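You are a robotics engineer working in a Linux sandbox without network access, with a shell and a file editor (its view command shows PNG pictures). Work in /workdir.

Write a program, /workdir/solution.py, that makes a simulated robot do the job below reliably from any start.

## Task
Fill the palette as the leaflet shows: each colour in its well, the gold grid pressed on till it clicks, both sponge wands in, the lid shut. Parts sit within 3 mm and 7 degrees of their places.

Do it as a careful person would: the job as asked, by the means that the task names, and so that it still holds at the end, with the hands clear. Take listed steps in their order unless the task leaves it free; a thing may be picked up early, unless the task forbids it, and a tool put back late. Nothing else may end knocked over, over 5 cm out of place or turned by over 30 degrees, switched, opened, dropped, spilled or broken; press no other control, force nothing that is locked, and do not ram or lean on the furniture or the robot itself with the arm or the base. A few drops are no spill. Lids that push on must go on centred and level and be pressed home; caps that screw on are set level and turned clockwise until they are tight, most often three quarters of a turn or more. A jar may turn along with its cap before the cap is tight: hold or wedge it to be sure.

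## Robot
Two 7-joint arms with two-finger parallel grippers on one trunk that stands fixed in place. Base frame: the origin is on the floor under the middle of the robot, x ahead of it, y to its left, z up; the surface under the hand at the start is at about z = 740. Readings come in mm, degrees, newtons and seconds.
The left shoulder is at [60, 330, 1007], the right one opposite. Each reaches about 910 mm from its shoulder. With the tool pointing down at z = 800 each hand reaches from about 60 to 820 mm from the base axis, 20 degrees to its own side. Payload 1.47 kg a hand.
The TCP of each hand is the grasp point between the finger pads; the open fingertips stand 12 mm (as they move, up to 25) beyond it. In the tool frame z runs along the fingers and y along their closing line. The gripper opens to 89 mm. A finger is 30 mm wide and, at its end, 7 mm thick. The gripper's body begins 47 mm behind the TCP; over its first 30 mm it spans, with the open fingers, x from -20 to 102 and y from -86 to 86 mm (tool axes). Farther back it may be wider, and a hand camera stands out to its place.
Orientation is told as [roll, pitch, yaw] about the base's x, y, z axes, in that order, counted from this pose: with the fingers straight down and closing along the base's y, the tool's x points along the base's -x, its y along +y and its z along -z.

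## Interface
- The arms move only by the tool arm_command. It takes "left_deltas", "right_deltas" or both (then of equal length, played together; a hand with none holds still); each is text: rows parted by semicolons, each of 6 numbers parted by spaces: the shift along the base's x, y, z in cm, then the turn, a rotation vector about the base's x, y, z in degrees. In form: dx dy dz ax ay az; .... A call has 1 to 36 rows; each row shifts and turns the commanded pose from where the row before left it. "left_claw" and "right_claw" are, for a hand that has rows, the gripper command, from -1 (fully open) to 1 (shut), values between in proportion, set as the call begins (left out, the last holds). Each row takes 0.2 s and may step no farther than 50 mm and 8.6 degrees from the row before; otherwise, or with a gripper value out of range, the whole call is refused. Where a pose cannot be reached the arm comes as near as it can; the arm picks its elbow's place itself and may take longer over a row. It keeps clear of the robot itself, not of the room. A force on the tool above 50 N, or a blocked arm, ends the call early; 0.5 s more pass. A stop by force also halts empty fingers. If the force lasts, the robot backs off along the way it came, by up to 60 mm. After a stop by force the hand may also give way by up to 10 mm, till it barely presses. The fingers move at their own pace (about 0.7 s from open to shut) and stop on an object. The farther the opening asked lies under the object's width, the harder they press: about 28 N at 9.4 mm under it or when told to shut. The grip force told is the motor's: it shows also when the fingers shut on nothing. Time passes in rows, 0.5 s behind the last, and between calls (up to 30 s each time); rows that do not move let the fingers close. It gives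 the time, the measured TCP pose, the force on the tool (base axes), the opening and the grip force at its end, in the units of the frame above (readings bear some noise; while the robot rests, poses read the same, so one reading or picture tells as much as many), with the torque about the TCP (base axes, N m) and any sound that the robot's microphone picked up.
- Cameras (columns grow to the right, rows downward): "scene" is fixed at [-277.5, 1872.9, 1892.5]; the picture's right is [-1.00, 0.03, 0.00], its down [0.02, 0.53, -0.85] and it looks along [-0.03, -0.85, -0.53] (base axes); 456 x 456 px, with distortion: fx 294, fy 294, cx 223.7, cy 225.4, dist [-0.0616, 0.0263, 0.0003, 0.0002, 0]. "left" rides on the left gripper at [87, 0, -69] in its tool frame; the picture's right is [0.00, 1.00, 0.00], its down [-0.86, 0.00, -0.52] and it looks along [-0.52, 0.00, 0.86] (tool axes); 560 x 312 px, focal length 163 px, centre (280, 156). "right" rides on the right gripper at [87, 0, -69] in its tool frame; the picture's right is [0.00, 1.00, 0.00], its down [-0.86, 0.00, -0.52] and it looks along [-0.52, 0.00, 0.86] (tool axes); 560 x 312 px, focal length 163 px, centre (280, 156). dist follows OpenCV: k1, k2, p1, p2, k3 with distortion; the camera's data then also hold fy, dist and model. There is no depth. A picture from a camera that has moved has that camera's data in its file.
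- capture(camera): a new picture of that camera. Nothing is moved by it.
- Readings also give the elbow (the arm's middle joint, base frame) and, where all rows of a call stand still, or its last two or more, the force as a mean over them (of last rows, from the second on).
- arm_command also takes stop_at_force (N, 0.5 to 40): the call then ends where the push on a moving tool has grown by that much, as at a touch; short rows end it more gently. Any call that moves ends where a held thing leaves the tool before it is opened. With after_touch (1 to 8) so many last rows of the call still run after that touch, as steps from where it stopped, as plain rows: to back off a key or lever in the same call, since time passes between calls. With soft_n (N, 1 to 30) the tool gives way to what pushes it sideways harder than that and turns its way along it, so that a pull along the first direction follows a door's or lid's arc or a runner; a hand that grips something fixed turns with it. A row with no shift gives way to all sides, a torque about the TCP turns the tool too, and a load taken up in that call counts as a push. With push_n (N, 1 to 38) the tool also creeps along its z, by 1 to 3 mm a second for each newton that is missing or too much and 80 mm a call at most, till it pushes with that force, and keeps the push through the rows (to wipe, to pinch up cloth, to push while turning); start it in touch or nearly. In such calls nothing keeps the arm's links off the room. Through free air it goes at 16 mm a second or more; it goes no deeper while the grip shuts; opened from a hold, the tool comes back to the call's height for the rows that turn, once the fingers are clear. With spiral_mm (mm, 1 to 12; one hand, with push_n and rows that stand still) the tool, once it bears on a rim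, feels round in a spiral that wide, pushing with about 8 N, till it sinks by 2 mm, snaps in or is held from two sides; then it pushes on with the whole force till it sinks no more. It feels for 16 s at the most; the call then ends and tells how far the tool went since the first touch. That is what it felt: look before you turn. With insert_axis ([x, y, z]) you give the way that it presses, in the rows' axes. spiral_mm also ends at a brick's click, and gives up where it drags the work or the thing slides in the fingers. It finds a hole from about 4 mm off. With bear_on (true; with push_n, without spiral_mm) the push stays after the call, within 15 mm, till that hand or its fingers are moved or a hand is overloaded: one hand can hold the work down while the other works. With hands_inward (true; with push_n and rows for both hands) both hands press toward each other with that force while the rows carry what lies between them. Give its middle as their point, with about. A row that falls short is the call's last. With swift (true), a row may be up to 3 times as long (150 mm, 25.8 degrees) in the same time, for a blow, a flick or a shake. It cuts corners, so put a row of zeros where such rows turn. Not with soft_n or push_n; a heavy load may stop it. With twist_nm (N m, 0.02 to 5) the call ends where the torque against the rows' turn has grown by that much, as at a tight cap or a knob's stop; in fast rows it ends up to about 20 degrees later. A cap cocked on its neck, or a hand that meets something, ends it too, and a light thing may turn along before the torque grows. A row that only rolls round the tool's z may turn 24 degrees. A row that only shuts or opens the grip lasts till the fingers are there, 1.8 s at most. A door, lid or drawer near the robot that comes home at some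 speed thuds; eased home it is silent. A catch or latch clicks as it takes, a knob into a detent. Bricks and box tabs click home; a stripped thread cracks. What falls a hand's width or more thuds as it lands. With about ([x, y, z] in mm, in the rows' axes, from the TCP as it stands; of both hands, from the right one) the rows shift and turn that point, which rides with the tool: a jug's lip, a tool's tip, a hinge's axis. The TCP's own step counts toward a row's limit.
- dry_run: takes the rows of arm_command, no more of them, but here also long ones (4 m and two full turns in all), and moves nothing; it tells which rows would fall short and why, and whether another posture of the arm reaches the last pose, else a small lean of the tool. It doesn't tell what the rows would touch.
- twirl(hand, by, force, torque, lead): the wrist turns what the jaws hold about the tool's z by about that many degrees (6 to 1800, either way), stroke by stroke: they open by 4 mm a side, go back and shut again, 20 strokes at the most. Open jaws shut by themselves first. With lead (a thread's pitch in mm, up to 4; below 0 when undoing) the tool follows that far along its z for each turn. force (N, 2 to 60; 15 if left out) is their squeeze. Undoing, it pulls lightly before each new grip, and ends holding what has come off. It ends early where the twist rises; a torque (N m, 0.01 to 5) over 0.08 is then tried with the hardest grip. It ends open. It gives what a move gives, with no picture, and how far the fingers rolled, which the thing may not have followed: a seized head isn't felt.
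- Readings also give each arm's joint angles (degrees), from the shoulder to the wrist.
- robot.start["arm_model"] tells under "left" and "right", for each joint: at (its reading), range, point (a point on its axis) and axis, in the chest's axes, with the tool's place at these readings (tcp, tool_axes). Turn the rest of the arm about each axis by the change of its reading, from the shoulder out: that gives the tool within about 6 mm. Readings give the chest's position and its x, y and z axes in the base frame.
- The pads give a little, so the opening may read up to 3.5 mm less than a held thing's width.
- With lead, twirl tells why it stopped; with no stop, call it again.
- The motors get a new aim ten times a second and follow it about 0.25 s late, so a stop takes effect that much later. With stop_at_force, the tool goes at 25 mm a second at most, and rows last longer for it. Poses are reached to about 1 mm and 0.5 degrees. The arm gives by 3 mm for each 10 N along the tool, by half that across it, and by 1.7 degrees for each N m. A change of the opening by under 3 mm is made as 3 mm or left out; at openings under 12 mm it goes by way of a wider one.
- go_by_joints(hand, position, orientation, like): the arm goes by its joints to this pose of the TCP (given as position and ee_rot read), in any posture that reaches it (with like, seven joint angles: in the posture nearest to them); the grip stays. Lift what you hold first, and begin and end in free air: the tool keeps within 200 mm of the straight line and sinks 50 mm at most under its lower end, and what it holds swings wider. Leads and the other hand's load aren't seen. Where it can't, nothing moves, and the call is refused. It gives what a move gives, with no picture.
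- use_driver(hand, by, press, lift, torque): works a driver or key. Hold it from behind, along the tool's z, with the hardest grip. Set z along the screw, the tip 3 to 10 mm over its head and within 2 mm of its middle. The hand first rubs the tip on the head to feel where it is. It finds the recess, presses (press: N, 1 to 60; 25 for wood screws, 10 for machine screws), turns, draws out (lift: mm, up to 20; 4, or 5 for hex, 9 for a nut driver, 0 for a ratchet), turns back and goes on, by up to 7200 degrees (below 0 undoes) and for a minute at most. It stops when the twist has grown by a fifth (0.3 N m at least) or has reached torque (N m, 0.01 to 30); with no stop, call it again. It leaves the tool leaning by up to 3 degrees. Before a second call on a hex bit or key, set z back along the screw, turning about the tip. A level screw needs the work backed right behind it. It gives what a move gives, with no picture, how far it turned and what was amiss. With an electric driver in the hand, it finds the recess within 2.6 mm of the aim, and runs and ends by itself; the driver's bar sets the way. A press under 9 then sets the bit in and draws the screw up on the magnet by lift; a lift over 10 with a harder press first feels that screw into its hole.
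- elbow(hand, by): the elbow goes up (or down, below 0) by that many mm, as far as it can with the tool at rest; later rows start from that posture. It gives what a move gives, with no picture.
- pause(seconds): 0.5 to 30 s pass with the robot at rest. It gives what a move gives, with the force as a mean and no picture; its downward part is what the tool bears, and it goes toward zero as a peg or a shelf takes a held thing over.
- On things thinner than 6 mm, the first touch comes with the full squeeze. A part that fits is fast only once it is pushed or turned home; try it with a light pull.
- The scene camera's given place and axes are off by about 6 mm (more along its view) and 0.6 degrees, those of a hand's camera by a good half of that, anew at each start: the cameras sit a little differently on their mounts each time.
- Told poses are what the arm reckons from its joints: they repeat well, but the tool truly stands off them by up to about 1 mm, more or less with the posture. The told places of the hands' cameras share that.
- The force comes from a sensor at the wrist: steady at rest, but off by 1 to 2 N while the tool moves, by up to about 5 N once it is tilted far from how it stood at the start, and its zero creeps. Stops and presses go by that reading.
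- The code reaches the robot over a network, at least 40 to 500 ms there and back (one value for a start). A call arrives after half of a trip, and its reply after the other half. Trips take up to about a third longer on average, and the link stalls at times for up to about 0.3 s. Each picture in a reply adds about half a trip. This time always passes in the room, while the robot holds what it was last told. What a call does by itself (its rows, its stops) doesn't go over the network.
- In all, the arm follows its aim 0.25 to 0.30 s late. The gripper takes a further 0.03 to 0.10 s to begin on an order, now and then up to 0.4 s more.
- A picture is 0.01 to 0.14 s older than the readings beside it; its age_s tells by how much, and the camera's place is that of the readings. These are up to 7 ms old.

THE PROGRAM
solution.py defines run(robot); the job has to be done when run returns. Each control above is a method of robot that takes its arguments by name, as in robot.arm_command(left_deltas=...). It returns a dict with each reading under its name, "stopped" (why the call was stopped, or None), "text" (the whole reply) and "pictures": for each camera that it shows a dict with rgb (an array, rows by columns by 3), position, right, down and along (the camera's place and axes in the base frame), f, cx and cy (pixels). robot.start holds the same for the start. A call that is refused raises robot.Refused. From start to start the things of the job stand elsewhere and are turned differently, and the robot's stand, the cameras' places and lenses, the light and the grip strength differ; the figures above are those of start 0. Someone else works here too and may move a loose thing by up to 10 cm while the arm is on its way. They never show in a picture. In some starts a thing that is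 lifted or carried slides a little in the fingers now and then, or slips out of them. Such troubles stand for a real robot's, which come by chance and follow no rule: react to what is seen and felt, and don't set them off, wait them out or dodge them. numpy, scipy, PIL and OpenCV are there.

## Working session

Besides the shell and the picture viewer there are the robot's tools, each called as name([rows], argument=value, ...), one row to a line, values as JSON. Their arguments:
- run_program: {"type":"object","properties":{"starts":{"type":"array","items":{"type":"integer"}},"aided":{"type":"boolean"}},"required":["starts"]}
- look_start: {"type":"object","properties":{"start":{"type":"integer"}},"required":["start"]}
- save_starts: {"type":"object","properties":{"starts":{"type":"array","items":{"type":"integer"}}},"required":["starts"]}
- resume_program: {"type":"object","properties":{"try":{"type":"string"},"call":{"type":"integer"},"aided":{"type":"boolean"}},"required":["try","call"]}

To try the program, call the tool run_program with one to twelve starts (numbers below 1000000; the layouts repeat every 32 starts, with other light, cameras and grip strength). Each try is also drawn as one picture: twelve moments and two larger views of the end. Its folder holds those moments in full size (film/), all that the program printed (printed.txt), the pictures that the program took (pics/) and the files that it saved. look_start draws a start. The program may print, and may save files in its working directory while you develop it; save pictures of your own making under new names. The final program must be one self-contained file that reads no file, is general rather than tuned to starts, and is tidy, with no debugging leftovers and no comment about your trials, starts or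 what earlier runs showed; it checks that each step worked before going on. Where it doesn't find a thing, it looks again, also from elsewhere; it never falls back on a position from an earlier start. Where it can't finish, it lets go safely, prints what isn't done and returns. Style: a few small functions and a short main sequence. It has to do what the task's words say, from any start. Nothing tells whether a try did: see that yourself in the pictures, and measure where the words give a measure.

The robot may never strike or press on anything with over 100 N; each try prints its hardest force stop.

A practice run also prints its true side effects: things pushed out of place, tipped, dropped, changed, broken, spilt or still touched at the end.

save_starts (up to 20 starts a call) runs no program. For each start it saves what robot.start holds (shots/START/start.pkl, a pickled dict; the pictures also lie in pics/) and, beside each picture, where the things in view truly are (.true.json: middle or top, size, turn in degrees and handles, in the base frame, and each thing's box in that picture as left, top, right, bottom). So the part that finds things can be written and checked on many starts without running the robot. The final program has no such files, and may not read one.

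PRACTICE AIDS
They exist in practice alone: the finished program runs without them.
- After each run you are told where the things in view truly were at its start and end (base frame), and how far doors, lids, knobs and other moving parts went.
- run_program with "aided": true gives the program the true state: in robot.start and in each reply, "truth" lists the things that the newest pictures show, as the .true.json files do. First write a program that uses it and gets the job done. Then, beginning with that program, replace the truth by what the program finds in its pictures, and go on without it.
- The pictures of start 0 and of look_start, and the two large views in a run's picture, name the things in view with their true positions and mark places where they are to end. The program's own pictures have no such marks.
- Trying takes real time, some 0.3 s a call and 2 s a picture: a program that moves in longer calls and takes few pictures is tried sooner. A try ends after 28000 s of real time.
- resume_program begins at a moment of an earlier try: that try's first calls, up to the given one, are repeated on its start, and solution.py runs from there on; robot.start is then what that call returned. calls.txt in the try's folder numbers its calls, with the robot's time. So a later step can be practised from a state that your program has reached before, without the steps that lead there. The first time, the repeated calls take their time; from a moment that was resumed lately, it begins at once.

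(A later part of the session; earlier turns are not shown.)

run_program(starts=[3040,3041,3046,3059,3060,3063,2210,3064], aided=true)

```text
start 3040: the program crashed; ended at 71 s after 32 calls; force stops 0; side effects: none; picture: runs/053_start3040/film.png
truly, at the start (base frame, mm): cream colour pan middle [543.0, -204.0, 744.0], turned 132.0 degrees; yellow colour pan middle [450.0, -238.0, 744.0], turned -135.0 degrees; orange colour pan middle [578.0, -284.0, 744.0], turned 174.0 degrees; pink colour pan middle [484.0, -108.0, 744.0], turned -43.0 degrees; red colour pan middle [608.0, -225.0, 744.0], turned -74.0 degrees; brown colour pan middle [707.0, 44.0, 744.0], turned 72.0 degrees; green colour pan middle [475.0, 20.0, 744.0], turned 121.0 degrees; blue colour pan middle [461.0, 182.0, 744.0], turned 26.0 degrees; purple colour pan middle [778.0, -110.0, 744.0], turned -31.0 degrees; sponge wand middle [677.0, -263.0, 755.0], turned 164.0 degrees; sponge wand middle [719.0, -276.0, 755.0], turned 164.0 degrees; gold grid middle [657.0, 172.0, 744.0], turned 132.0 degrees; balm stick middle [446.0, 300.0, 771.0], turned -84.0 degrees; cream jar middle [511.0, 300.0, 760.0], turned -84.0 degrees; serum bottle middle [576.0, 300.0, 778.0], turned -84.0 degrees; palette case middle [622.0, -70.0, 754.0], turned -90.0 degrees
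truly, at the end (base frame, mm): cream colour pan middle [543.0, -204.0, 744.0], turned 132.0 degrees; yellow colour pan middle [450.0, -238.0, 744.0], turned -135.0 degrees; orange colour pan middle [578.0, -284.0, 744.0], turned 174.0 degrees; pink colour pan middle [484.0, -108.0, 744.0], turned -43.0 degrees; red colour pan middle [608.0, -225.0, 744.0], turned -74.0 degrees; brown colour pan middle [707.0, 44.0, 744.0], turned 72.0 degrees; green colour pan middle [475.0, 20.0, 744.0], turned 121.0 degrees; blue colour pan middle [461.0, 182.0, 744.0], turned 26.0 degrees; purple colour pan middle [778.0, -110.0, 744.0], turned -31.0 degrees; sponge wand middle [677.0, -263.0, 755.0], turned 164.0 degrees; sponge wand middle [719.0, -276.0, 755.0], turned 164.0 degrees; gold grid middle [657.0, 172.0, 744.0], turned 132.0 degrees; palette lid middle [687.0, -70.0, 844.0], turned to 81.1 degrees (shut 0.0, open 112.0); palette case middle [622.0, -70.0, 754.0], turned -90.0 degrees; applicator rest middle [698.0, -269.0, 748.0], turned -106.0 degrees; leaflet middle [939.0, -109.0, 873.0], turned -90.0 degrees
truly, parts that move: palette lid turns from 0 (shut) to 112 (open) degrees: 112 at the start, 81.1 to 112 on the way, 81.1 at the end
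[0] CHOSEN {np.int64(0), np.int64(5)}
Traceback (most recent call last):
  File "solution.py", line 22, in run
    core.run(robot)
    ~~~~~~~~^^^^^^^
  File "/workdir/core.py", line 1707, in run
    persist(bench, advance, pan)
    ~~~~~~~^^^^^^^^^^^^^^^^^^^^^
  File "/workdir/core.py", line 1680, in persist
    if step(bench, *arguments):
       ~~~~^^^^^^^^^^^^^^^^^^^
  File "/workdir/core.py", line 1597, in advance
    move(bench, first)
    ~~~~^^^^^^^^^^^^^^
  File "solution.py", line 20, in m2
    return move(bench,part,homeward)
  File "/workdir/core.py", line 1556, in move
    swing_lid(bench, LID_UPRIGHT if hidden else LID_OPEN)
    ~~~~~~~~~^^^^^^^^^^^^^^^^^^^^^^^^^^^^^^^^^^^^^^^^^^^^
  File "/workdir/core.py", line 1518, in swing_lid
    over_lid(bench)
    ~~~~~~~~^^^^^^^
  File "/workdir/tools/spy.py", line 21, in g
    r=f(*a,**k); note('<',name,fmt(r),extra(*a) if extra else '',f'cpu {time.process_time()-t0:.1f}'); return r
  File "/workdir/core.py", line 1499, in over_lid
    bench.travel(hand, astride(bench, bench.lid, 0, -30.0), 24.0)
    ~~~~~~~~~~~~^^^^^^^^^^^^^^^^^^^^^^^^^^^^^^^^^^^^^^^^^^^^^^^^^
  File "/workdir/core.py", line 1103, in travel
    self.fly(hand, goal, opening)
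    ~~~~~~~~^^^^^^^^^^^^^^^^^^^^^
  File "/workdir/core.py", line 1084, in fly
    poses = self.way(hand, for_arm(hand.side, goal), opening)
  File "/workdir/core.py", line 1078, in way
    if hand.can_pass(poses[1:]) and np.all(hand.room(poses, boxes, opening) > np.minimum(needed, margin)):
       ~~~~~~~~~~~~~^^^^^^^^^^^
  File "/workdir/core.py", line 780, in can_pass
    and posture(self.side, poses)[4][:, 1].min() > min(self.arm.elbow_bound - 50, elbow[1] - 5))
        ~~~~~~~~~~~~~~~~~~~~~~~~~~~~~~~~~~~~~~^^
ValueError: zero-size array to reduction operation minimum which has no identity

start 3041: the program crashed; ended at 857 s after 488 calls; force stops 0; side effects: none; picture: runs/053_start3041/film.png
truly, at the start (base frame, mm): cream colour pan middle [493.0, 14.0, 744.0], turned -87.0 degrees; yellow colour pan middle [645.0, -290.0, 744.0], turned 35.0 degrees; orange colour pan middle [628.0, -402.0, 744.0], turned -3.0 degrees; pink colour pan middle [409.0, 33.0, 744.0], turned -93.0 degrees; red colour pan middle [384.0, -47.0, 744.0], turned 28.0 degrees; brown colour pan middle [440.0, 133.0, 744.0], turned -131.0 degrees; green colour pan middle [392.0, -366.0, 744.0], turned -16.0 degrees; blue colour pan middle [543.0, 153.0, 744.0], turned 144.0 degrees; purple colour pan middle [416.0, -171.0, 744.0], turned 66.0 degrees; sponge wand middle [494.0, -336.0, 755.0], turned -149.0 degrees; sponge wand middle [531.0, -314.0, 755.0], turned -149.0 degrees; gold grid middle [687.0, 107.0, 744.0], turned 90.0 degrees; applicator rest middle [512.0, -325.0, 748.0], turned -59.0 degrees; balm stick middle [396.0, 250.0, 771.0], turned -84.0 degrees; cream jar middle [461.0, 250.0, 760.0], turned -84.0 degrees; serum bottle middle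 [526.0, 250.0, 778.0], turned -84.0 degrees
truly, at the end (base frame, mm): cream colour pan middle [624.0, -81.0, 752.0], turned -90.0 degrees; yellow colour pan middle [624.0, -120.0, 752.0], turned 90.0 degrees; orange colour pan middle [625.0, -157.0, 752.0], turned 91.0 degrees; pink colour pan middle [587.0, -81.0, 752.0], turned -90.0 degrees; red colour pan middle [587.0, -120.0, 752.0], turned 180.0 degrees; brown colour pan middle [586.0, -157.0, 752.0], turned -90.0 degrees; green colour pan middle [548.0, -81.0, 752.0], turned 0.0 degrees; blue colour pan middle [549.0, -119.0, 752.0], turned 90.0 degrees; purple colour pan middle [548.0, -157.0, 752.0], turned 90.0 degrees; sponge wand middle [501.0, -119.0, 754.0], turned -180.0 degrees; sponge wand middle [516.0, -119.0, 754.0], turned -180.0 degrees; gold grid middle [587.0, -119.0, 756.0], turned 90.0 degrees; palette case middle [573.0, -119.0, 754.0], turned -90.0 degrees; palette lid middle [682.0, -119.0, 839.0], turned to 112.0 degrees (shut 0.0, open 112.0); applicator rest middle [512.0, -325.0, 748.0], turned -59.0 degrees; balm stick middle [396.0, 250.0, 771.0], turned -84.0 degrees
truly, parts that move: palette lid turns from 0 (shut) to 112 (open) degrees: 112 at the start, 112 to 112 on the way, 112 at the end
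y>", line 88, in _run_code
  File "solution.py", line 22, in run
    core.run(robot)
    ~~~~~~~~^^^^^^^
  File "/workdir/core.py", line 1709, in run
    persist(bench, lay_wands)
    ~~~~~~~^^^^^^^^^^^^^^^^^^
  File "/workdir/core.py", line 1680, in persist
    if step(bench, *arguments):
       ~~~~^^^^^^^^^^^^^^^^^^^
  File "/workdir/core.py", line 1648, in lay_wands
    check_wands(bench)
    ~~~~~~~~~~~^^^^^^^
  File "/workdir/core.py", line 1641, in check_wands
    if stops and not any(wand.is_near(place, wand.place, 5.0, 7.0) for place in seen):
                     ~~~^^^^^^^^^^^^^^^^^^^^^^^^^^^^^^^^^^^^^^^^^^^^^^^^^^^^^^^^^^^^^
  File "/workdir/core.py", line 1641, in <genexpr>
    if stops and not any(wand.is_near(place, wand.place, 5.0, 7.0) for place in seen):
                                                                                ^^^^
  File "/workdir/core.py", line 1640, in <genexpr>
    seen = (place for view in views for place in wand.seen_in(view, bench.case, wand.place[2]))
                              ^^^^^
  File "/workdir/core.py", line 1639, in <genexpr>
    views = (view for stop in stops[:2] for view in tour(bench, [stop]))
                                                    ~~~~^^^^^^^^^^^^^^^
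  File "/workdir/core.py", line 1270, in tour
    bench.travel(bench.hands[side], bench.pose(*stop) if isinstance(stop, tuple) else stop, OPEN)
    ~~~~~~~~~~~~^^^^^^^^^^^^^^^^^^^^^^^^^^^^^^^^^^^^^^^^^^^^^^^^^^^^^^^^^^^^^^^^^^^^^^^^^^^^^^^^^
  File "/workdir/core.py", line 1103, in travel
    self.fly(hand, goal, opening)
    ~~~~~~~~^^^^^^^^^^^^^^^^^^^^^
  File "/workdir/core.py", line 1084, in fly
    poses = self.way(hand, for_arm(hand.side, goal), opening)
  File "/workdir/core.py", line 1078, in way
    if hand.can_pass(poses[1:]) and np.all(hand.room(poses, boxes, opening) > np.minimum(needed, margin)):
       ~~~~~~~~~~~~~^^^^^^^^^^^
  File "/workdir/core.py", line 780, in can_pass
    and posture(self.side, poses)[4][:, 1].min() > min(self.arm.elbow_bound - 50, elbow[1] - 5))
        ~~~~~~~~~~~~~~~~~~~~~~~~~~~~~~~~~~~~~~^^
    return umr_minimum(a, axis, None, out, keepdims, initial, where)
ValueError: zero-size array to reduction operation minimum which has no identity

start 3046: the program crashed; ended at 68 s after 30 calls; force stops 0; side effects: none; picture: runs/053_start3046/film.png
truly, at the start (base frame, mm): cream colour pan middle [474.0, 80.0, 744.0], turned -97.0 degrees; yellow colour pan middle [359.0, -300.0, 744.0], turned 109.0 degrees; orange colour pan middle [668.0, -111.0, 744.0], turned 38.0 degrees; pink colour pan middle [377.0, 0.0, 744.0], turned 83.0 degrees; red colour pan middle [606.0, -200.0, 744.0], turned -147.0 degrees; brown colour pan middle [382.0, -217.0, 744.0], turned -108.0 degrees; green colour pan middle [348.0, 149.0, 744.0], turned 40.0 degrees; blue colour pan middle [321.0, 64.0, 744.0], turned -71.0 degrees; purple colour pan middle [358.0, -107.0, 744.0], turned -32.0 degrees; sponge wand middle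 [536.0, -276.0, 755.0], turned 176.0 degrees; sponge wand middle [580.0, -279.0, 755.0], turned 176.0 degrees; gold grid middle [518.0, 199.0, 744.0], turned 177.0 degrees; palette lid middle [631.0, -70.0, 839.0], turned to 112.0 degrees (shut 0.0, open 112.0); palette case middle [522.0, -70.0, 754.0], turned -90.0 degrees; applicator rest middle [557.0, -278.0, 748.0], turned -94.0 degrees; balm stick middle [346.0, 300.0, 771.0], turned -84.0 degrees
truly, at the end (base frame, mm): cream colour pan middle [474.0, 80.0, 744.0], turned -97.0 degrees; yellow colour pan middle [359.0, -300.0, 744.0], turned 109.0 degrees; orange colour pan middle [668.0, -111.0, 744.0], turned 38.0 degrees; pink colour pan middle [377.0, 0.0, 744.0], turned 83.0 degrees; red colour pan middle [606.0, -200.0, 744.0], turned -147.0 degrees; brown colour pan middle [382.0, -217.0, 744.0], turned -108.0 degrees; purple colour pan middle [358.0, -107.0, 744.0], turned -32.0 degrees; sponge wand middle [536.0, -276.0, 755.0], turned 176.0 degrees; gold grid middle [518.0, 199.0, 744.0], turned 177.0 degrees; palette lid middle [587.0, -70.0, 844.0], turned to 80.8 degrees (shut 0.0, open 112.0); palette case middle [522.0, -70.0, 754.0], turned -90.0 degrees; balm stick middle [346.0, 300.0, 771.0], turned -84.0 degrees; applicator rest middle [557.0, -278.0, 748.0], turned -94.0 degrees; gift tray middle [476.0, 460.0, 758.0], turned -90.0 degrees; leaflet middle [844.0, -45.0, 873.0], turned -94.0 degrees; cream jar middle [411.0, 300.0, 760.0], turned -84.0 degrees
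truly, parts that move: palette lid turns from 0 (shut) to 112 (open) degrees: 112 at the start, 80.8 to 112 on the way, 80.8 at the end
[0] CHOSEN {np.int64(3), np.int64(6)}
Traceback (most recent call last):
  File "solution.py", line 22, in run
    core.run(robot)
    ~~~~~~~~^^^^^^^
  File "/workdir/core.py", line 1707, in run
    persist(bench, advance, pan)
    ~~~~~~~^^^^^^^^^^^^^^^^^^^^^
  File "/workdir/core.py", line 1680, in persist
    if step(bench, *arguments):
       ~~~~^^^^^^^^^^^^^^^^^^^
  File "/workdir/core.py", line 1597, in advance
    move(bench, first)
    ~~~~^^^^^^^^^^^^^^
  File "solution.py", line 20, in m2
    return move(bench,part,homeward)
  File "/workdir/core.py", line 1556, in move
    swing_lid(bench, LID_UPRIGHT if hidden else LID_OPEN)
    ~~~~~~~~~^^^^^^^^^^^^^^^^^^^^^^^^^^^^^^^^^^^^^^^^^^^^
  File "/workdir/core.py", line 1518, in swing_lid
    over_lid(bench)
    ~~~~~~~~^^^^^^^
  File "/workdir/tools/spy.py", line 21, in g
    r=f(*a,**k); note('<',name,fmt(r),extra(*a) if extra else '',f'cpu {time.process_time()-t0:.1f}'); return r
  File "/workdir/core.py", line 1499, in over_lid
    bench.travel(hand, astride(bench, bench.lid, 0, -30.0), 24.0)
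    ~~~~~~~~~~~~^^^^^^^^^^^^^^^^^^^^^^^^^^^^^^^^^^^^^^^^^^^^^^^^^
  File "/workdir/core.py", line 1103, in travel
    self.fly(hand, goal, opening)
    ~~~~~~~~^^^^^^^^^^^^^^^^^^^^^
  File "/workdir/core.py", line 1084, in fly
    poses = self.way(hand, for_arm(hand.side, goal), opening)
  File "/workdir/core.py", line 1078, in way
    if hand.can_pass(poses[1:]) and np.all(hand.room(poses, boxes, opening) > np.minimum(needed, margin)):
       ~~~~~~~~~~~~~^^^^^^^^^^^
  File "/workdir/core.py", line 780, in can_pass
    and posture(self.side, poses)[4][:, 1].min() > min(self.arm.elbow_bound - 50, elbow[1] - 5))
        ~~~~~~~~~~~~~~~~~~~~~~~~~~~~~~~~~~~~~~^^
ValueError: zero-size array to reduction operation minimum which has no identity

start 3059: the program crashed; ended at 126 s after 47 calls; force stops 0; side effects: none; picture: runs/053_start3059/film.png
truly, at the start (base frame, mm): cream colour pan middle [636.0, -192.0, 744.0], turned -51.0 degrees; yellow colour pan middle [491.0, -218.0, 744.0], turned 81.0 degrees; orange colour pan middle [385.0, -305.0, 744.0], turned 35.0 degrees; pink colour pan middle [357.0, 16.0, 744.0], turned 151.0 degrees; red colour pan middle [363.0, -78.0, 744.0], turned -38.0 degrees; brown colour pan middle [401.0, 146.0, 744.0], turned -167.0 degrees; green colour pan middle [362.0, -248.0, 744.0], turned 89.0 degrees; blue colour pan middle [689.0, 52.0, 744.0], turned 92.0 degrees; purple colour pan middle [411.0, 200.0, 744.0], turned -163.0 degrees; sponge wand middle [590.0, -272.0, 755.0], turned 154.0 degrees; sponge wand middle [630.0, -292.0, 755.0], turned 154.0 degrees; gold grid middle [621.0, 169.0, 744.0], turned 32.0 degrees; palette lid middle [631.0, -70.0, 839.0], turned to 112.0 degrees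 (shut 0.0, open 112.0); palette case middle [522.0, -70.0, 754.0], turned -90.0 degrees; balm stick middle [346.0, 300.0, 771.0], turned -84.0 degrees; applicator rest middle [609.0, -281.0, 748.0], turned -116.0 degrees
truly, at the end (base frame, mm): cream colour pan middle [463.0, 54.0, 744.0], turned 180.0 degrees; pink colour pan middle [357.0, 16.0, 744.0], turned 151.0 degrees; red colour pan middle [363.0, -78.0, 744.0], turned -38.0 degrees; brown colour pan middle [401.0, 146.0, 744.0], turned -167.0 degrees; blue colour pan middle [689.0, 52.0, 744.0], turned 92.0 degrees; purple colour pan middle [411.0, 200.0, 744.0], turned -163.0 degrees; sponge wand middle [590.0, -272.0, 755.0], turned 154.0 degrees; sponge wand middle [630.0, -292.0, 755.0], turned 154.0 degrees; gold grid middle [621.0, 169.0, 744.0], turned 32.0 degrees; palette case middle [522.0, -70.0, 754.0], turned -90.0 degrees; palette lid middle [631.0, -70.0, 839.0], turned to 112.0 degrees (shut 0.0, open 112.0); serum bottle middle [476.0, 300.0, 778.0], turned -84.0 degrees; cream jar middle [411.0, 300.0, 760.0], turned -84.0 degrees; soap carton middle [546.0, 300.0, 765.0], turned -84.0 degrees; balm stick middle [346.0, 300.0, 771.0], turned -84.0 degrees; toner bottle middle [621.0, 300.0, 785.0], turned -84.0 degrees
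truly, parts that move: palette lid turns from 0 (shut) to 112 (open) degrees: 112 at the start, 112 to 112 on the way, 112 at the end
[0] CHOSEN {np.int64(2), np.int64(6)}
[40] the cream pan has moved in the fingers
Traceback (most recent call last):
  File "solution.py", line 22, in run
    core.run(robot)
    ~~~~~~~~^^^^^^^
  File "/workdir/core.py", line 1707, in run
    persist(bench, advance, pan)
    ~~~~~~~^^^^^^^^^^^^^^^^^^^^^
  File "/workdir/core.py", line 1680, in persist
    if step(bench, *arguments):
       ~~~~^^^^^^^^^^^^^^^^^^^
  File "/workdir/core.py", line 1597, in advance
    move(bench, first)
    ~~~~^^^^^^^^^^^^^^
  File "solution.py", line 20, in m2
    return move(bench,part,homeward)
  File "/workdir/core.py", line 1561, in move
    hand, grip, goal = take(bench, part)
                       ~~~~^^^^^^^^^^^^^
  File "/workdir/tools/spy.py", line 21, in g
    r=f(*a,**k); note('<',name,fmt(r),extra(*a) if extra else '',f'cpu {time.process_time()-t0:.1f}'); return r
  File "/workdir/core.py", line 1367, in take
    if bench.way(hand, hover, opening) is not None:
       ~~~~~~~~~^^^^^^^^^^^^^^^^^^^^^^
  File "/workdir/core.py", line 1078, in way
    if hand.can_pass(poses[1:]) and np.all(hand.room(poses, boxes, opening) > np.minimum(needed, margin)):
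       ~~~~~~~~~~~~~^^^^^^^^^^^
  File "/workdir/core.py", line 780, in can_pass
    and posture(self.side, poses)[4][:, 1].min() > min(self.arm.elbow_bound - 50, elbow[1] - 5))
        ~~~~~~~~~~~~~~~~~~~~~~~~~~~~~~~~~~~~~~^^
ValueError: zero-size array to reduction operation minimum which has no identity

start 3060: the program crashed; ended at 66 s after 27 calls; force stops 0; side effects: none; picture: runs/053_start3060/film.png
truly, at the start (base frame, mm): cream colour pan middle [550.0, 175.0, 744.0], turned -145.0 degrees; yellow colour pan middle [402.0, -163.0, 744.0], turned -160.0 degrees; orange colour pan middle [444.0, 106.0, 744.0], turned -26.0 degrees; pink colour pan middle [565.0, 66.0, 744.0], turned 157.0 degrees; red colour pan middle [403.0, -258.0, 744.0], turned -56.0 degrees; brown colour pan middle [668.0, 199.0, 744.0], turned -88.0 degrees; green colour pan middle [774.0, -112.0, 744.0], turned -175.0 degrees; blue colour pan middle [589.0, -253.0, 744.0], turned 83.0 degrees; purple colour pan middle [394.0, -11.0, 744.0], turned 74.0 degrees; sponge wand middle [657.0, -337.0, 755.0], turned 146.0 degrees; sponge wand middle [694.0, -362.0, 755.0], turned 146.0 degrees; gold grid middle [688.0, 73.0, 744.0], turned 85.0 degrees; balm stick middle [396.0, 250.0, 771.0], turned -84.0 degrees; palette case middle [572.0, -120.0, 754.0], turned -90.0 degrees; serum bottle middle [526.0, 250.0, 778.0], turned -84.0 degrees; cream jar middle [461.0, 250.0, 760.0], turned -84.0 degrees
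truly, at the end (base frame, mm): cream colour pan middle [550.0, 175.0, 744.0], turned -145.0 degrees; yellow colour pan middle [402.0, -163.0, 744.0], turned -160.0 degrees; orange colour pan middle [444.0, 106.0, 744.0], turned -26.0 degrees; pink colour pan middle [565.0, 66.0, 744.0], turned 157.0 degrees; red colour pan middle [403.0, -258.0, 744.0], turned -56.0 degrees; brown colour pan middle [668.0, 199.0, 744.0], turned -88.0 degrees; green colour pan middle [774.0, -112.0, 744.0], turned -175.0 degrees; blue colour pan middle [589.0, -253.0, 744.0], turned 83.0 degrees; purple colour pan middle [394.0, -11.0, 744.0], turned 74.0 degrees; sponge wand middle [657.0, -337.0, 755.0], turned 146.0 degrees; sponge wand middle [694.0, -362.0, 755.0], turned 146.0 degrees; gold grid middle [688.0, 73.0, 744.0], turned 85.0 degrees; palette lid middle [638.0, -120.0, 844.0], turned to 81.3 degrees (shut 0.0, open 112.0); palette case middle [572.0, -120.0, 754.0], turned -90.0 degrees; applicator rest middle [675.0, -349.0, 748.0], turned -124.0 degrees; leaflet middle [919.0, -121.0, 873.0], turned -91.0 degrees
truly, parts that move: palette lid turns from 0 (shut) to 112 (open) degrees: 112 at the start, 81.3 to 112 on the way, 81.3 at the end
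[0] CHOSEN {np.int64(2), np.int64(5)}
Traceback (most recent call last):
  File "solution.py", line 22, in run
    core.run(robot)
    ~~~~~~~~^^^^^^^
  File "/workdir/core.py", line 1707, in run
    persist(bench, advance, pan)
    ~~~~~~~^^^^^^^^^^^^^^^^^^^^^
  File "/workdir/core.py", line 1680, in persist
    if step(bench, *arguments):
       ~~~~^^^^^^^^^^^^^^^^^^^
  File "/workdir/core.py", line 1597, in advance
    move(bench, first)
    ~~~~^^^^^^^^^^^^^^
  File "solution.py", line 20, in m2
    return move(bench,part,homeward)
  File "/workdir/core.py", line 1556, in move
    swing_lid(bench, LID_UPRIGHT if hidden else LID_OPEN)
    ~~~~~~~~~^^^^^^^^^^^^^^^^^^^^^^^^^^^^^^^^^^^^^^^^^^^^
  File "/workdir/core.py", line 1518, in swing_lid
    over_lid(bench)
    ~~~~~~~~^^^^^^^
  File "/workdir/tools/spy.py", line 21, in g
    r=f(*a,**k); note('<',name,fmt(r),extra(*a) if extra else '',f'cpu {time.process_time()-t0:.1f}'); return r
  File "/workdir/core.py", line 1499, in over_lid
    bench.travel(hand, astride(bench, bench.lid, 0, -30.0), 24.0)
    ~~~~~~~~~~~~^^^^^^^^^^^^^^^^^^^^^^^^^^^^^^^^^^^^^^^^^^^^^^^^^
  File "/workdir/core.py", line 1103, in travel
    self.fly(hand, goal, opening)
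    ~~~~~~~~^^^^^^^^^^^^^^^^^^^^^
  File "/workdir/core.py", line 1084, in fly
    poses = self.way(hand, for_arm(hand.side, goal), opening)
  File "/workdir/core.py", line 1078, in way
    if hand.can_pass(poses[1:]) and np.all(hand.room(poses, boxes, opening) > np.minimum(needed, margin)):
       ~~~~~~~~~~~~~^^^^^^^^^^^
  File "/workdir/core.py", line 780, in can_pass
    and posture(self.side, poses)[4][:, 1].min() > min(self.arm.elbow_bound - 50, elbow[1] - 5))
        ~~~~~~~~~~~~~~~~~~~~~~~~~~~~~~~~~~~~~~^^
ValueError: zero-size array to reduction operation minimum which has no identity

start 3063: the program crashed; ended at 896 s after 480 calls; force stops 0; side effects: none; picture: runs/053_start3063/film.png
truly, at the start (base frame, mm): cream colour pan middle [425.0, 76.0, 744.0], turned 49.0 degrees; yellow colour pan middle [439.0, -21.0, 744.0], turned -113.0 degrees; orange colour pan middle [408.0, -246.0, 744.0], turned -61.0 degrees; pink colour pan middle [543.0, -243.0, 744.0], turned -62.0 degrees; red colour pan middle [580.0, -300.0, 744.0], turned 18.0 degrees; brown colour pan middle [713.0, -6.0, 744.0], turned -2.0 degrees; blue colour pan middle [488.0, -80.0, 744.0], turned -46.0 degrees; purple colour pan middle [461.0, -181.0, 744.0], turned 57.0 degrees; sponge wand middle [663.0, -331.0, 755.0], turned -175.0 degrees; sponge wand middle [707.0, -327.0, 755.0], turned -175.0 degrees; gold grid middle [576.0, 70.0, 744.0], turned 87.0 degrees; applicator rest middle [684.0, -329.0, 748.0], turned -85.0 degrees; palette lid middle [731.0, -120.0, 839.0], turned to 112.0 degrees (shut 0.0, open 112.0); balm stick middle [446.0, 250.0, 771.0], turned -84.0 degrees; palette case middle [622.0, -120.0, 754.0], turned -90.0 degrees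; cream jar middle [511.0, 250.0, 760.0], turned -84.0 degrees
truly, at the end (base frame, mm): cream colour pan middle [675.0, -82.0, 752.0], turned 91.0 degrees; yellow colour pan middle [675.0, -121.0, 752.0], turned -90.0 degrees; orange colour pan middle [674.0, -159.0, 752.0], turned 0.0 degrees; pink colour pan middle [636.0, -82.0, 752.0], turned 0.0 degrees; red colour pan middle [637.0, -120.0, 752.0], turned 90.0 degrees; brown colour pan middle [637.0, -158.0, 752.0], turned 90.0 degrees; green colour pan middle [598.0, -82.0, 752.0], turned 0.0 degrees; blue colour pan middle [598.0, -120.0, 752.0], turned 0.0 degrees; purple colour pan middle [599.0, -159.0, 752.0], turned 90.0 degrees; sponge wand middle [551.0, -121.0, 754.0], turned -180.0 degrees; sponge wand middle [567.0, -121.0, 754.0], turned -180.0 degrees; gold grid middle [637.0, -120.0, 756.0], turned 90.0 degrees; palette case middle [623.0, -120.0, 754.0], turned -90.0 degrees; palette lid middle [732.0, -120.0, 839.0], turned to 112.0 degrees (shut 0.0, open 112.0); applicator rest middle [684.0, -329.0, 748.0], turned -85.0 degrees; leaflet middle [915.0, -123.0, 873.0], turned -88.0 degrees
truly, parts that move: palette lid turns from 0 (shut) to 112 (open) degrees: 112 at the start, 112 to 112 on the way, 112 at the end
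y>", line 88, in _run_code
  File "solution.py", line 22, in run
    core.run(robot)
    ~~~~~~~~^^^^^^^
  File "/workdir/core.py", line 1709, in run
    persist(bench, lay_wands)
    ~~~~~~~^^^^^^^^^^^^^^^^^^
  File "/workdir/core.py", line 1680, in persist
    if step(bench, *arguments):
       ~~~~^^^^^^^^^^^^^^^^^^^
  File "/workdir/core.py", line 1648, in lay_wands
    check_wands(bench)
    ~~~~~~~~~~~^^^^^^^
  File "/workdir/core.py", line 1641, in check_wands
    if stops and not any(wand.is_near(place, wand.place, 5.0, 7.0) for place in seen):
                     ~~~^^^^^^^^^^^^^^^^^^^^^^^^^^^^^^^^^^^^^^^^^^^^^^^^^^^^^^^^^^^^^
  File "/workdir/core.py", line 1641, in <genexpr>
    if stops and not any(wand.is_near(place, wand.place, 5.0, 7.0) for place in seen):
                                                                                ^^^^
  File "/workdir/core.py", line 1640, in <genexpr>
    seen = (place for view in views for place in wand.seen_in(view, bench.case, wand.place[2]))
                              ^^^^^
  File "/workdir/core.py", line 1639, in <genexpr>
    views = (view for stop in stops[:2] for view in tour(bench, [stop]))
                                                    ~~~~^^^^^^^^^^^^^^^
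  File "/workdir/core.py", line 1270, in tour
    bench.travel(bench.hands[side], bench.pose(*stop) if isinstance(stop, tuple) else stop, OPEN)
    ~~~~~~~~~~~~^^^^^^^^^^^^^^^^^^^^^^^^^^^^^^^^^^^^^^^^^^^^^^^^^^^^^^^^^^^^^^^^^^^^^^^^^^^^^^^^^
  File "/workdir/core.py", line 1103, in travel
    self.fly(hand, goal, opening)
    ~~~~~~~~^^^^^^^^^^^^^^^^^^^^^
  File "/workdir/core.py", line 1084, in fly
    poses = self.way(hand, for_arm(hand.side, goal), opening)
  File "/workdir/core.py", line 1078, in way
    if hand.can_pass(poses[1:]) and np.all(hand.room(poses, boxes, opening) > np.minimum(needed, margin)):
       ~~~~~~~~~~~~~^^^^^^^^^^^
  File "/workdir/core.py", line 780, in can_pass
    and posture(self.side, poses)[4][:, 1].min() > min(self.arm.elbow_bound - 50, elbow[1] - 5))
        ~~~~~~~~~~~~~~~~~~~~~~~~~~~~~~~~~~~~~~^^
    return umr_minimum(a, axis, None, out, keepdims, initial, where)
ValueError: zero-size array to reduction operation minimum which has no identity

start 2210: the program crashed; ended at 907 s after 490 calls; force stops 0; side effects: none; picture: runs/053_start2210/film.png
truly, at the start (base frame, mm): cream colour pan middle [441.0, -109.0, 744.0], turned 0.0 degrees; yellow colour pan middle [544.0, -263.0, 744.0], turned 105.0 degrees; orange colour pan middle [535.0, -196.0, 744.0], turned -105.0 degrees; pink colour pan middle [571.0, 74.0, 744.0], turned 47.0 degrees; red colour pan middle [543.0, -361.0, 744.0], turned -39.0 degrees; brown colour pan middle [442.0, 84.0, 744.0], turned 43.0 degrees; green colour pan middle [609.0, -367.0, 744.0], turned -25.0 degrees; blue colour pan middle [465.0, -221.0, 744.0], turned -178.0 degrees; purple colour pan middle [733.0, -181.0, 744.0], turned -96.0 degrees; sponge wand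 middle [652.0, -278.0, 755.0], turned -176.0 degrees; sponge wand middle [696.0, -275.0, 755.0], turned -176.0 degrees; gold grid middle [716.0, 192.0, 744.0], turned 7.0 degrees; balm stick middle [446.0, 300.0, 771.0], turned -84.0 degrees; cream jar middle [511.0, 300.0, 760.0], turned -84.0 degrees; serum bottle middle [576.0, 300.0, 778.0], turned -84.0 degrees; palette case middle [622.0, -70.0, 754.0], turned -90.0 degrees
truly, at the end (base frame, mm): cream colour pan middle [674.0, -31.0, 752.0], turned 0.0 degrees; yellow colour pan middle [675.0, -70.0, 752.0], turned 90.0 degrees; orange colour pan middle [674.0, -108.0, 752.0], turned -90.0 degrees; pink colour pan middle [637.0, -31.0, 752.0], turned -90.0 degrees; red colour pan middle [637.0, -70.0, 752.0], turned 0.0 degrees; brown colour pan middle [637.0, -108.0, 752.0], turned 90.0 degrees; green colour pan middle [598.0, -31.0, 752.0], turned 0.0 degrees; blue colour pan middle [598.0, -69.0, 752.0], turned 180.0 degrees; purple colour pan middle [598.0, -108.0, 752.0], turned 0.0 degrees; sponge wand middle [551.0, -71.0, 754.0], turned 179.0 degrees; sponge wand middle [566.0, -70.0, 754.0], turned -180.0 degrees; gold grid middle [637.0, -69.0, 756.0], turned 0.0 degrees; palette case middle [623.0, -69.0, 754.0], turned -90.0 degrees; palette lid middle [731.0, -69.0, 839.0], turned to 111.7 degrees (shut 0.0, open 112.0); applicator rest middle [673.0, -276.0, 748.0], turned -86.0 degrees; balm stick middle [446.0, 300.0, 771.0], turned -84.0 degrees
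truly, parts that move: palette lid turns from 0 (shut) to 112 (open) degrees: 112 at the start, 111.6 to 112 on the way, 111.7 at the end
y>", line 88, in _run_code
  File "solution.py", line 22, in run
    core.run(robot)
    ~~~~~~~~^^^^^^^
  File "/workdir/core.py", line 1709, in run
    persist(bench, lay_wands)
    ~~~~~~~^^^^^^^^^^^^^^^^^^
  File "/workdir/core.py", line 1680, in persist
    if step(bench, *arguments):
       ~~~~^^^^^^^^^^^^^^^^^^^
  File "/workdir/core.py", line 1648, in lay_wands
    check_wands(bench)
    ~~~~~~~~~~~^^^^^^^
  File "/workdir/core.py", line 1641, in check_wands
    if stops and not any(wand.is_near(place, wand.place, 5.0, 7.0) for place in seen):
                     ~~~^^^^^^^^^^^^^^^^^^^^^^^^^^^^^^^^^^^^^^^^^^^^^^^^^^^^^^^^^^^^^
  File "/workdir/core.py", line 1641, in <genexpr>
    if stops and not any(wand.is_near(place, wand.place, 5.0, 7.0) for place in seen):
                                                                                ^^^^
  File "/workdir/core.py", line 1640, in <genexpr>
    seen = (place for view in views for place in wand.seen_in(view, bench.case, wand.place[2]))
                              ^^^^^
  File "/workdir/core.py", line 1639, in <genexpr>
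    views = (view for stop in stops[:2] for view in tour(bench, [stop]))
                                                    ~~~~^^^^^^^^^^^^^^^
  File "/workdir/core.py", line 1270, in tour
    bench.travel(bench.hands[side], bench.pose(*stop) if isinstance(stop, tuple) else stop, OPEN)
    ~~~~~~~~~~~~^^^^^^^^^^^^^^^^^^^^^^^^^^^^^^^^^^^^^^^^^^^^^^^^^^^^^^^^^^^^^^^^^^^^^^^^^^^^^^^^^
  File "/workdir/core.py", line 1103, in travel
    self.fly(hand, goal, opening)
    ~~~~~~~~^^^^^^^^^^^^^^^^^^^^^
  File "/workdir/core.py", line 1084, in fly
    poses = self.way(hand, for_arm(hand.side, goal), opening)
  File "/workdir/core.py", line 1078, in way
    if hand.can_pass(poses[1:]) and np.all(hand.room(poses, boxes, opening) > np.minimum(needed, margin)):
       ~~~~~~~~~~~~~^^^^^^^^^^^
  File "/workdir/core.py", line 780, in can_pass
    and posture(self.side, poses)[4][:, 1].min() > min(self.arm.elbow_bound - 50, elbow[1] - 5))
        ~~~~~~~~~~~~~~~~~~~~~~~~~~~~~~~~~~~~~~^^
    return umr_minimum(a, axis, None, out, keepdims, initial, where)
ValueError: zero-size array to reduction operation minimum which has no identity

start 3064: the program crashed; ended at 76 s after 31 calls; force stops 0; side effects: none; picture: runs/053_start3064/film.png
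truly, at the start (base frame, mm): cream colour pan middle [687.0, 15.0, 744.0], turned -27.0 degrees; yellow colour pan middle [406.0, 97.0, 744.0], turned 91.0 degrees; orange colour pan middle [664.0, -157.0, 744.0], turned -150.0 degrees; pink colour pan middle [370.0, -89.0, 744.0], turned 104.0 degrees; red colour pan middle [401.0, 33.0, 744.0], turned 162.0 degrees; brown colour pan middle [395.0, 155.0, 744.0], turned -117.0 degrees; green colour pan middle [562.0, -267.0, 744.0], turned 175.0 degrees; blue colour pan middle [679.0, 131.0, 744.0], turned -120.0 degrees; purple colour pan middle [440.0, 238.0, 744.0], turned 42.0 degrees; sponge wand middle [450.0, -272.0, 755.0], turned 141.0 degrees; sponge wand middle [484.0, -300.0, 755.0], turned 141.0 degrees; gold grid middle [563.0, 159.0, 744.0], turned 6.0 degrees; applicator rest middle [467.0, -286.0, 748.0], turned -129.0 degrees; palette lid middle [631.0, -70.0, 839.0], turned to 112.0 degrees (shut 0.0, open 112.0); balm stick middle [346.0, 300.0, 771.0], turned -84.0 degrees; cream jar middle [411.0, 300.0, 760.0], turned -84.0 degrees
truly, at the end (base frame, mm): cream colour pan middle [687.0, 15.0, 744.0], turned -27.0 degrees; yellow colour pan middle [406.0, 97.0, 744.0], turned 91.0 degrees; orange colour pan middle [664.0, -157.0, 744.0], turned -150.0 degrees; pink colour pan middle [370.0, -89.0, 744.0], turned 104.0 degrees; red colour pan middle [401.0, 33.0, 744.0], turned 162.0 degrees; brown colour pan middle [395.0, 155.0, 744.0], turned -117.0 degrees; blue colour pan middle [679.0, 131.0, 744.0], turned -120.0 degrees; purple colour pan middle [440.0, 238.0, 744.0], turned 42.0 degrees; sponge wand middle [450.0, -272.0, 755.0], turned 141.0 degrees; sponge wand middle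 [484.0, -300.0, 755.0], turned 141.0 degrees; gold grid middle [563.0, 159.0, 744.0], turned 6.0 degrees; palette lid middle [588.0, -70.0, 844.0], turned to 81.3 degrees (shut 0.0, open 112.0); palette case middle [522.0, -70.0, 754.0], turned -90.0 degrees; balm stick middle [346.0, 300.0, 771.0], turned -84.0 degrees; leaflet middle [838.0, -106.0, 873.0], turned -88.0 degrees; gift tray middle [476.0, 460.0, 758.0], turned -90.0 degrees
truly, parts that move: palette lid turns from 0 (shut) to 112 (open) degrees: 112 at the start, 81.3 to 112 on the way, 81.3 at the end
[0] CHOSEN {np.int64(1), np.int64(3)}
Traceback (most recent call last):
  File "solution.py", line 22, in run
    core.run(robot)
    ~~~~~~~~^^^^^^^
  File "/workdir/core.py", line 1707, in run
    persist(bench, advance, pan)
    ~~~~~~~^^^^^^^^^^^^^^^^^^^^^
  File "/workdir/core.py", line 1680, in persist
    if step(bench, *arguments):
       ~~~~^^^^^^^^^^^^^^^^^^^
  File "/workdir/core.py", line 1597, in advance
    move(bench, first)
    ~~~~^^^^^^^^^^^^^^
  File "solution.py", line 20, in m2
    return move(bench,part,homeward)
  File "/workdir/core.py", line 1556, in move
    swing_lid(bench, LID_UPRIGHT if hidden else LID_OPEN)
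    ~~~~~~~~~^^^^^^^^^^^^^^^^^^^^^^^^^^^^^^^^^^^^^^^^^^^^
  File "/workdir/core.py", line 1518, in swing_lid
    over_lid(bench)
    ~~~~~~~~^^^^^^^
  File "/workdir/tools/spy.py", line 21, in g
    r=f(*a,**k); note('<',name,fmt(r),extra(*a) if extra else '',f'cpu {time.process_time()-t0:.1f}'); return r
  File "/workdir/core.py", line 1499, in over_lid
    bench.travel(hand, astride(bench, bench.lid, 0, -30.0), 24.0)
    ~~~~~~~~~~~~^^^^^^^^^^^^^^^^^^^^^^^^^^^^^^^^^^^^^^^^^^^^^^^^^
  File "/workdir/core.py", line 1103, in travel
    self.fly(hand, goal, opening)
    ~~~~~~~~^^^^^^^^^^^^^^^^^^^^^
  File "/workdir/core.py", line 1084, in fly
    poses = self.way(hand, for_arm(hand.side, goal), opening)
  File "/workdir/core.py", line 1078, in way
    if hand.can_pass(poses[1:]) and np.all(hand.room(poses, boxes, opening) > np.minimum(needed, margin)):
       ~~~~~~~~~~~~~^^^^^^^^^^^
  File "/workdir/core.py", line 780, in can_pass
    and posture(self.side, poses)[4][:, 1].min() > min(self.arm.elbow_bound - 50, elbow[1] - 5))
        ~~~~~~~~~~~~~~~~~~~~~~~~~~~~~~~~~~~~~~^^
ValueError: zero-size array to reduction operation minimum which has no identity
```

```bash
cd /workdir && grep -n "can_pass" -A14 src/p3_move.py | head -80 && wc -l src/*.py core.py
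```

```text
243:    def can_pass(self, poses):
244-        """Whether poses are within reach with the elbow off the wall, or at least no worse than the present one."""
245-        _, slack, _, _, elbow = posture(self.side, self.aim)
246-        return (within_reach(self.side, poses, min(8.0, slack - 2)).all()
247-                and posture(self.side, poses)[4][:, 1].min() > min(self.arm.elbow_bound - 50, elbow[1] - 5))
248-
249-    def good_for(self, poses):
250-        return self.arm.good_for(self.read("joint angles"), poses)
251-
252-    def swivel(self, poses):
253-        """Swings the elbow, with the tool at rest in free air, to suit the poses that come next."""
254-        rough = elbow_up(self.side, self.aim) if np.linalg.norm(self.aim[4:]) < 10 else self.read("joint angles")
255-        postures = [self.arm.solve(rough, self.aim, third) for third in (0, -12, 12, -25, 25, -40, 40)]
256-        joints = max(postures, key=lambda joints: self.arm.good_for(joints, [self.aim, *poses]))
257-        try:
   166 src/p1_base.py
   363 src/p2_find.py
   274 src/p3_move.py
   187 src/p4_parts.py
   243 src/p5_bench.py
   473 src/p6_steps.py
  1716 core.py
  3422 total
```

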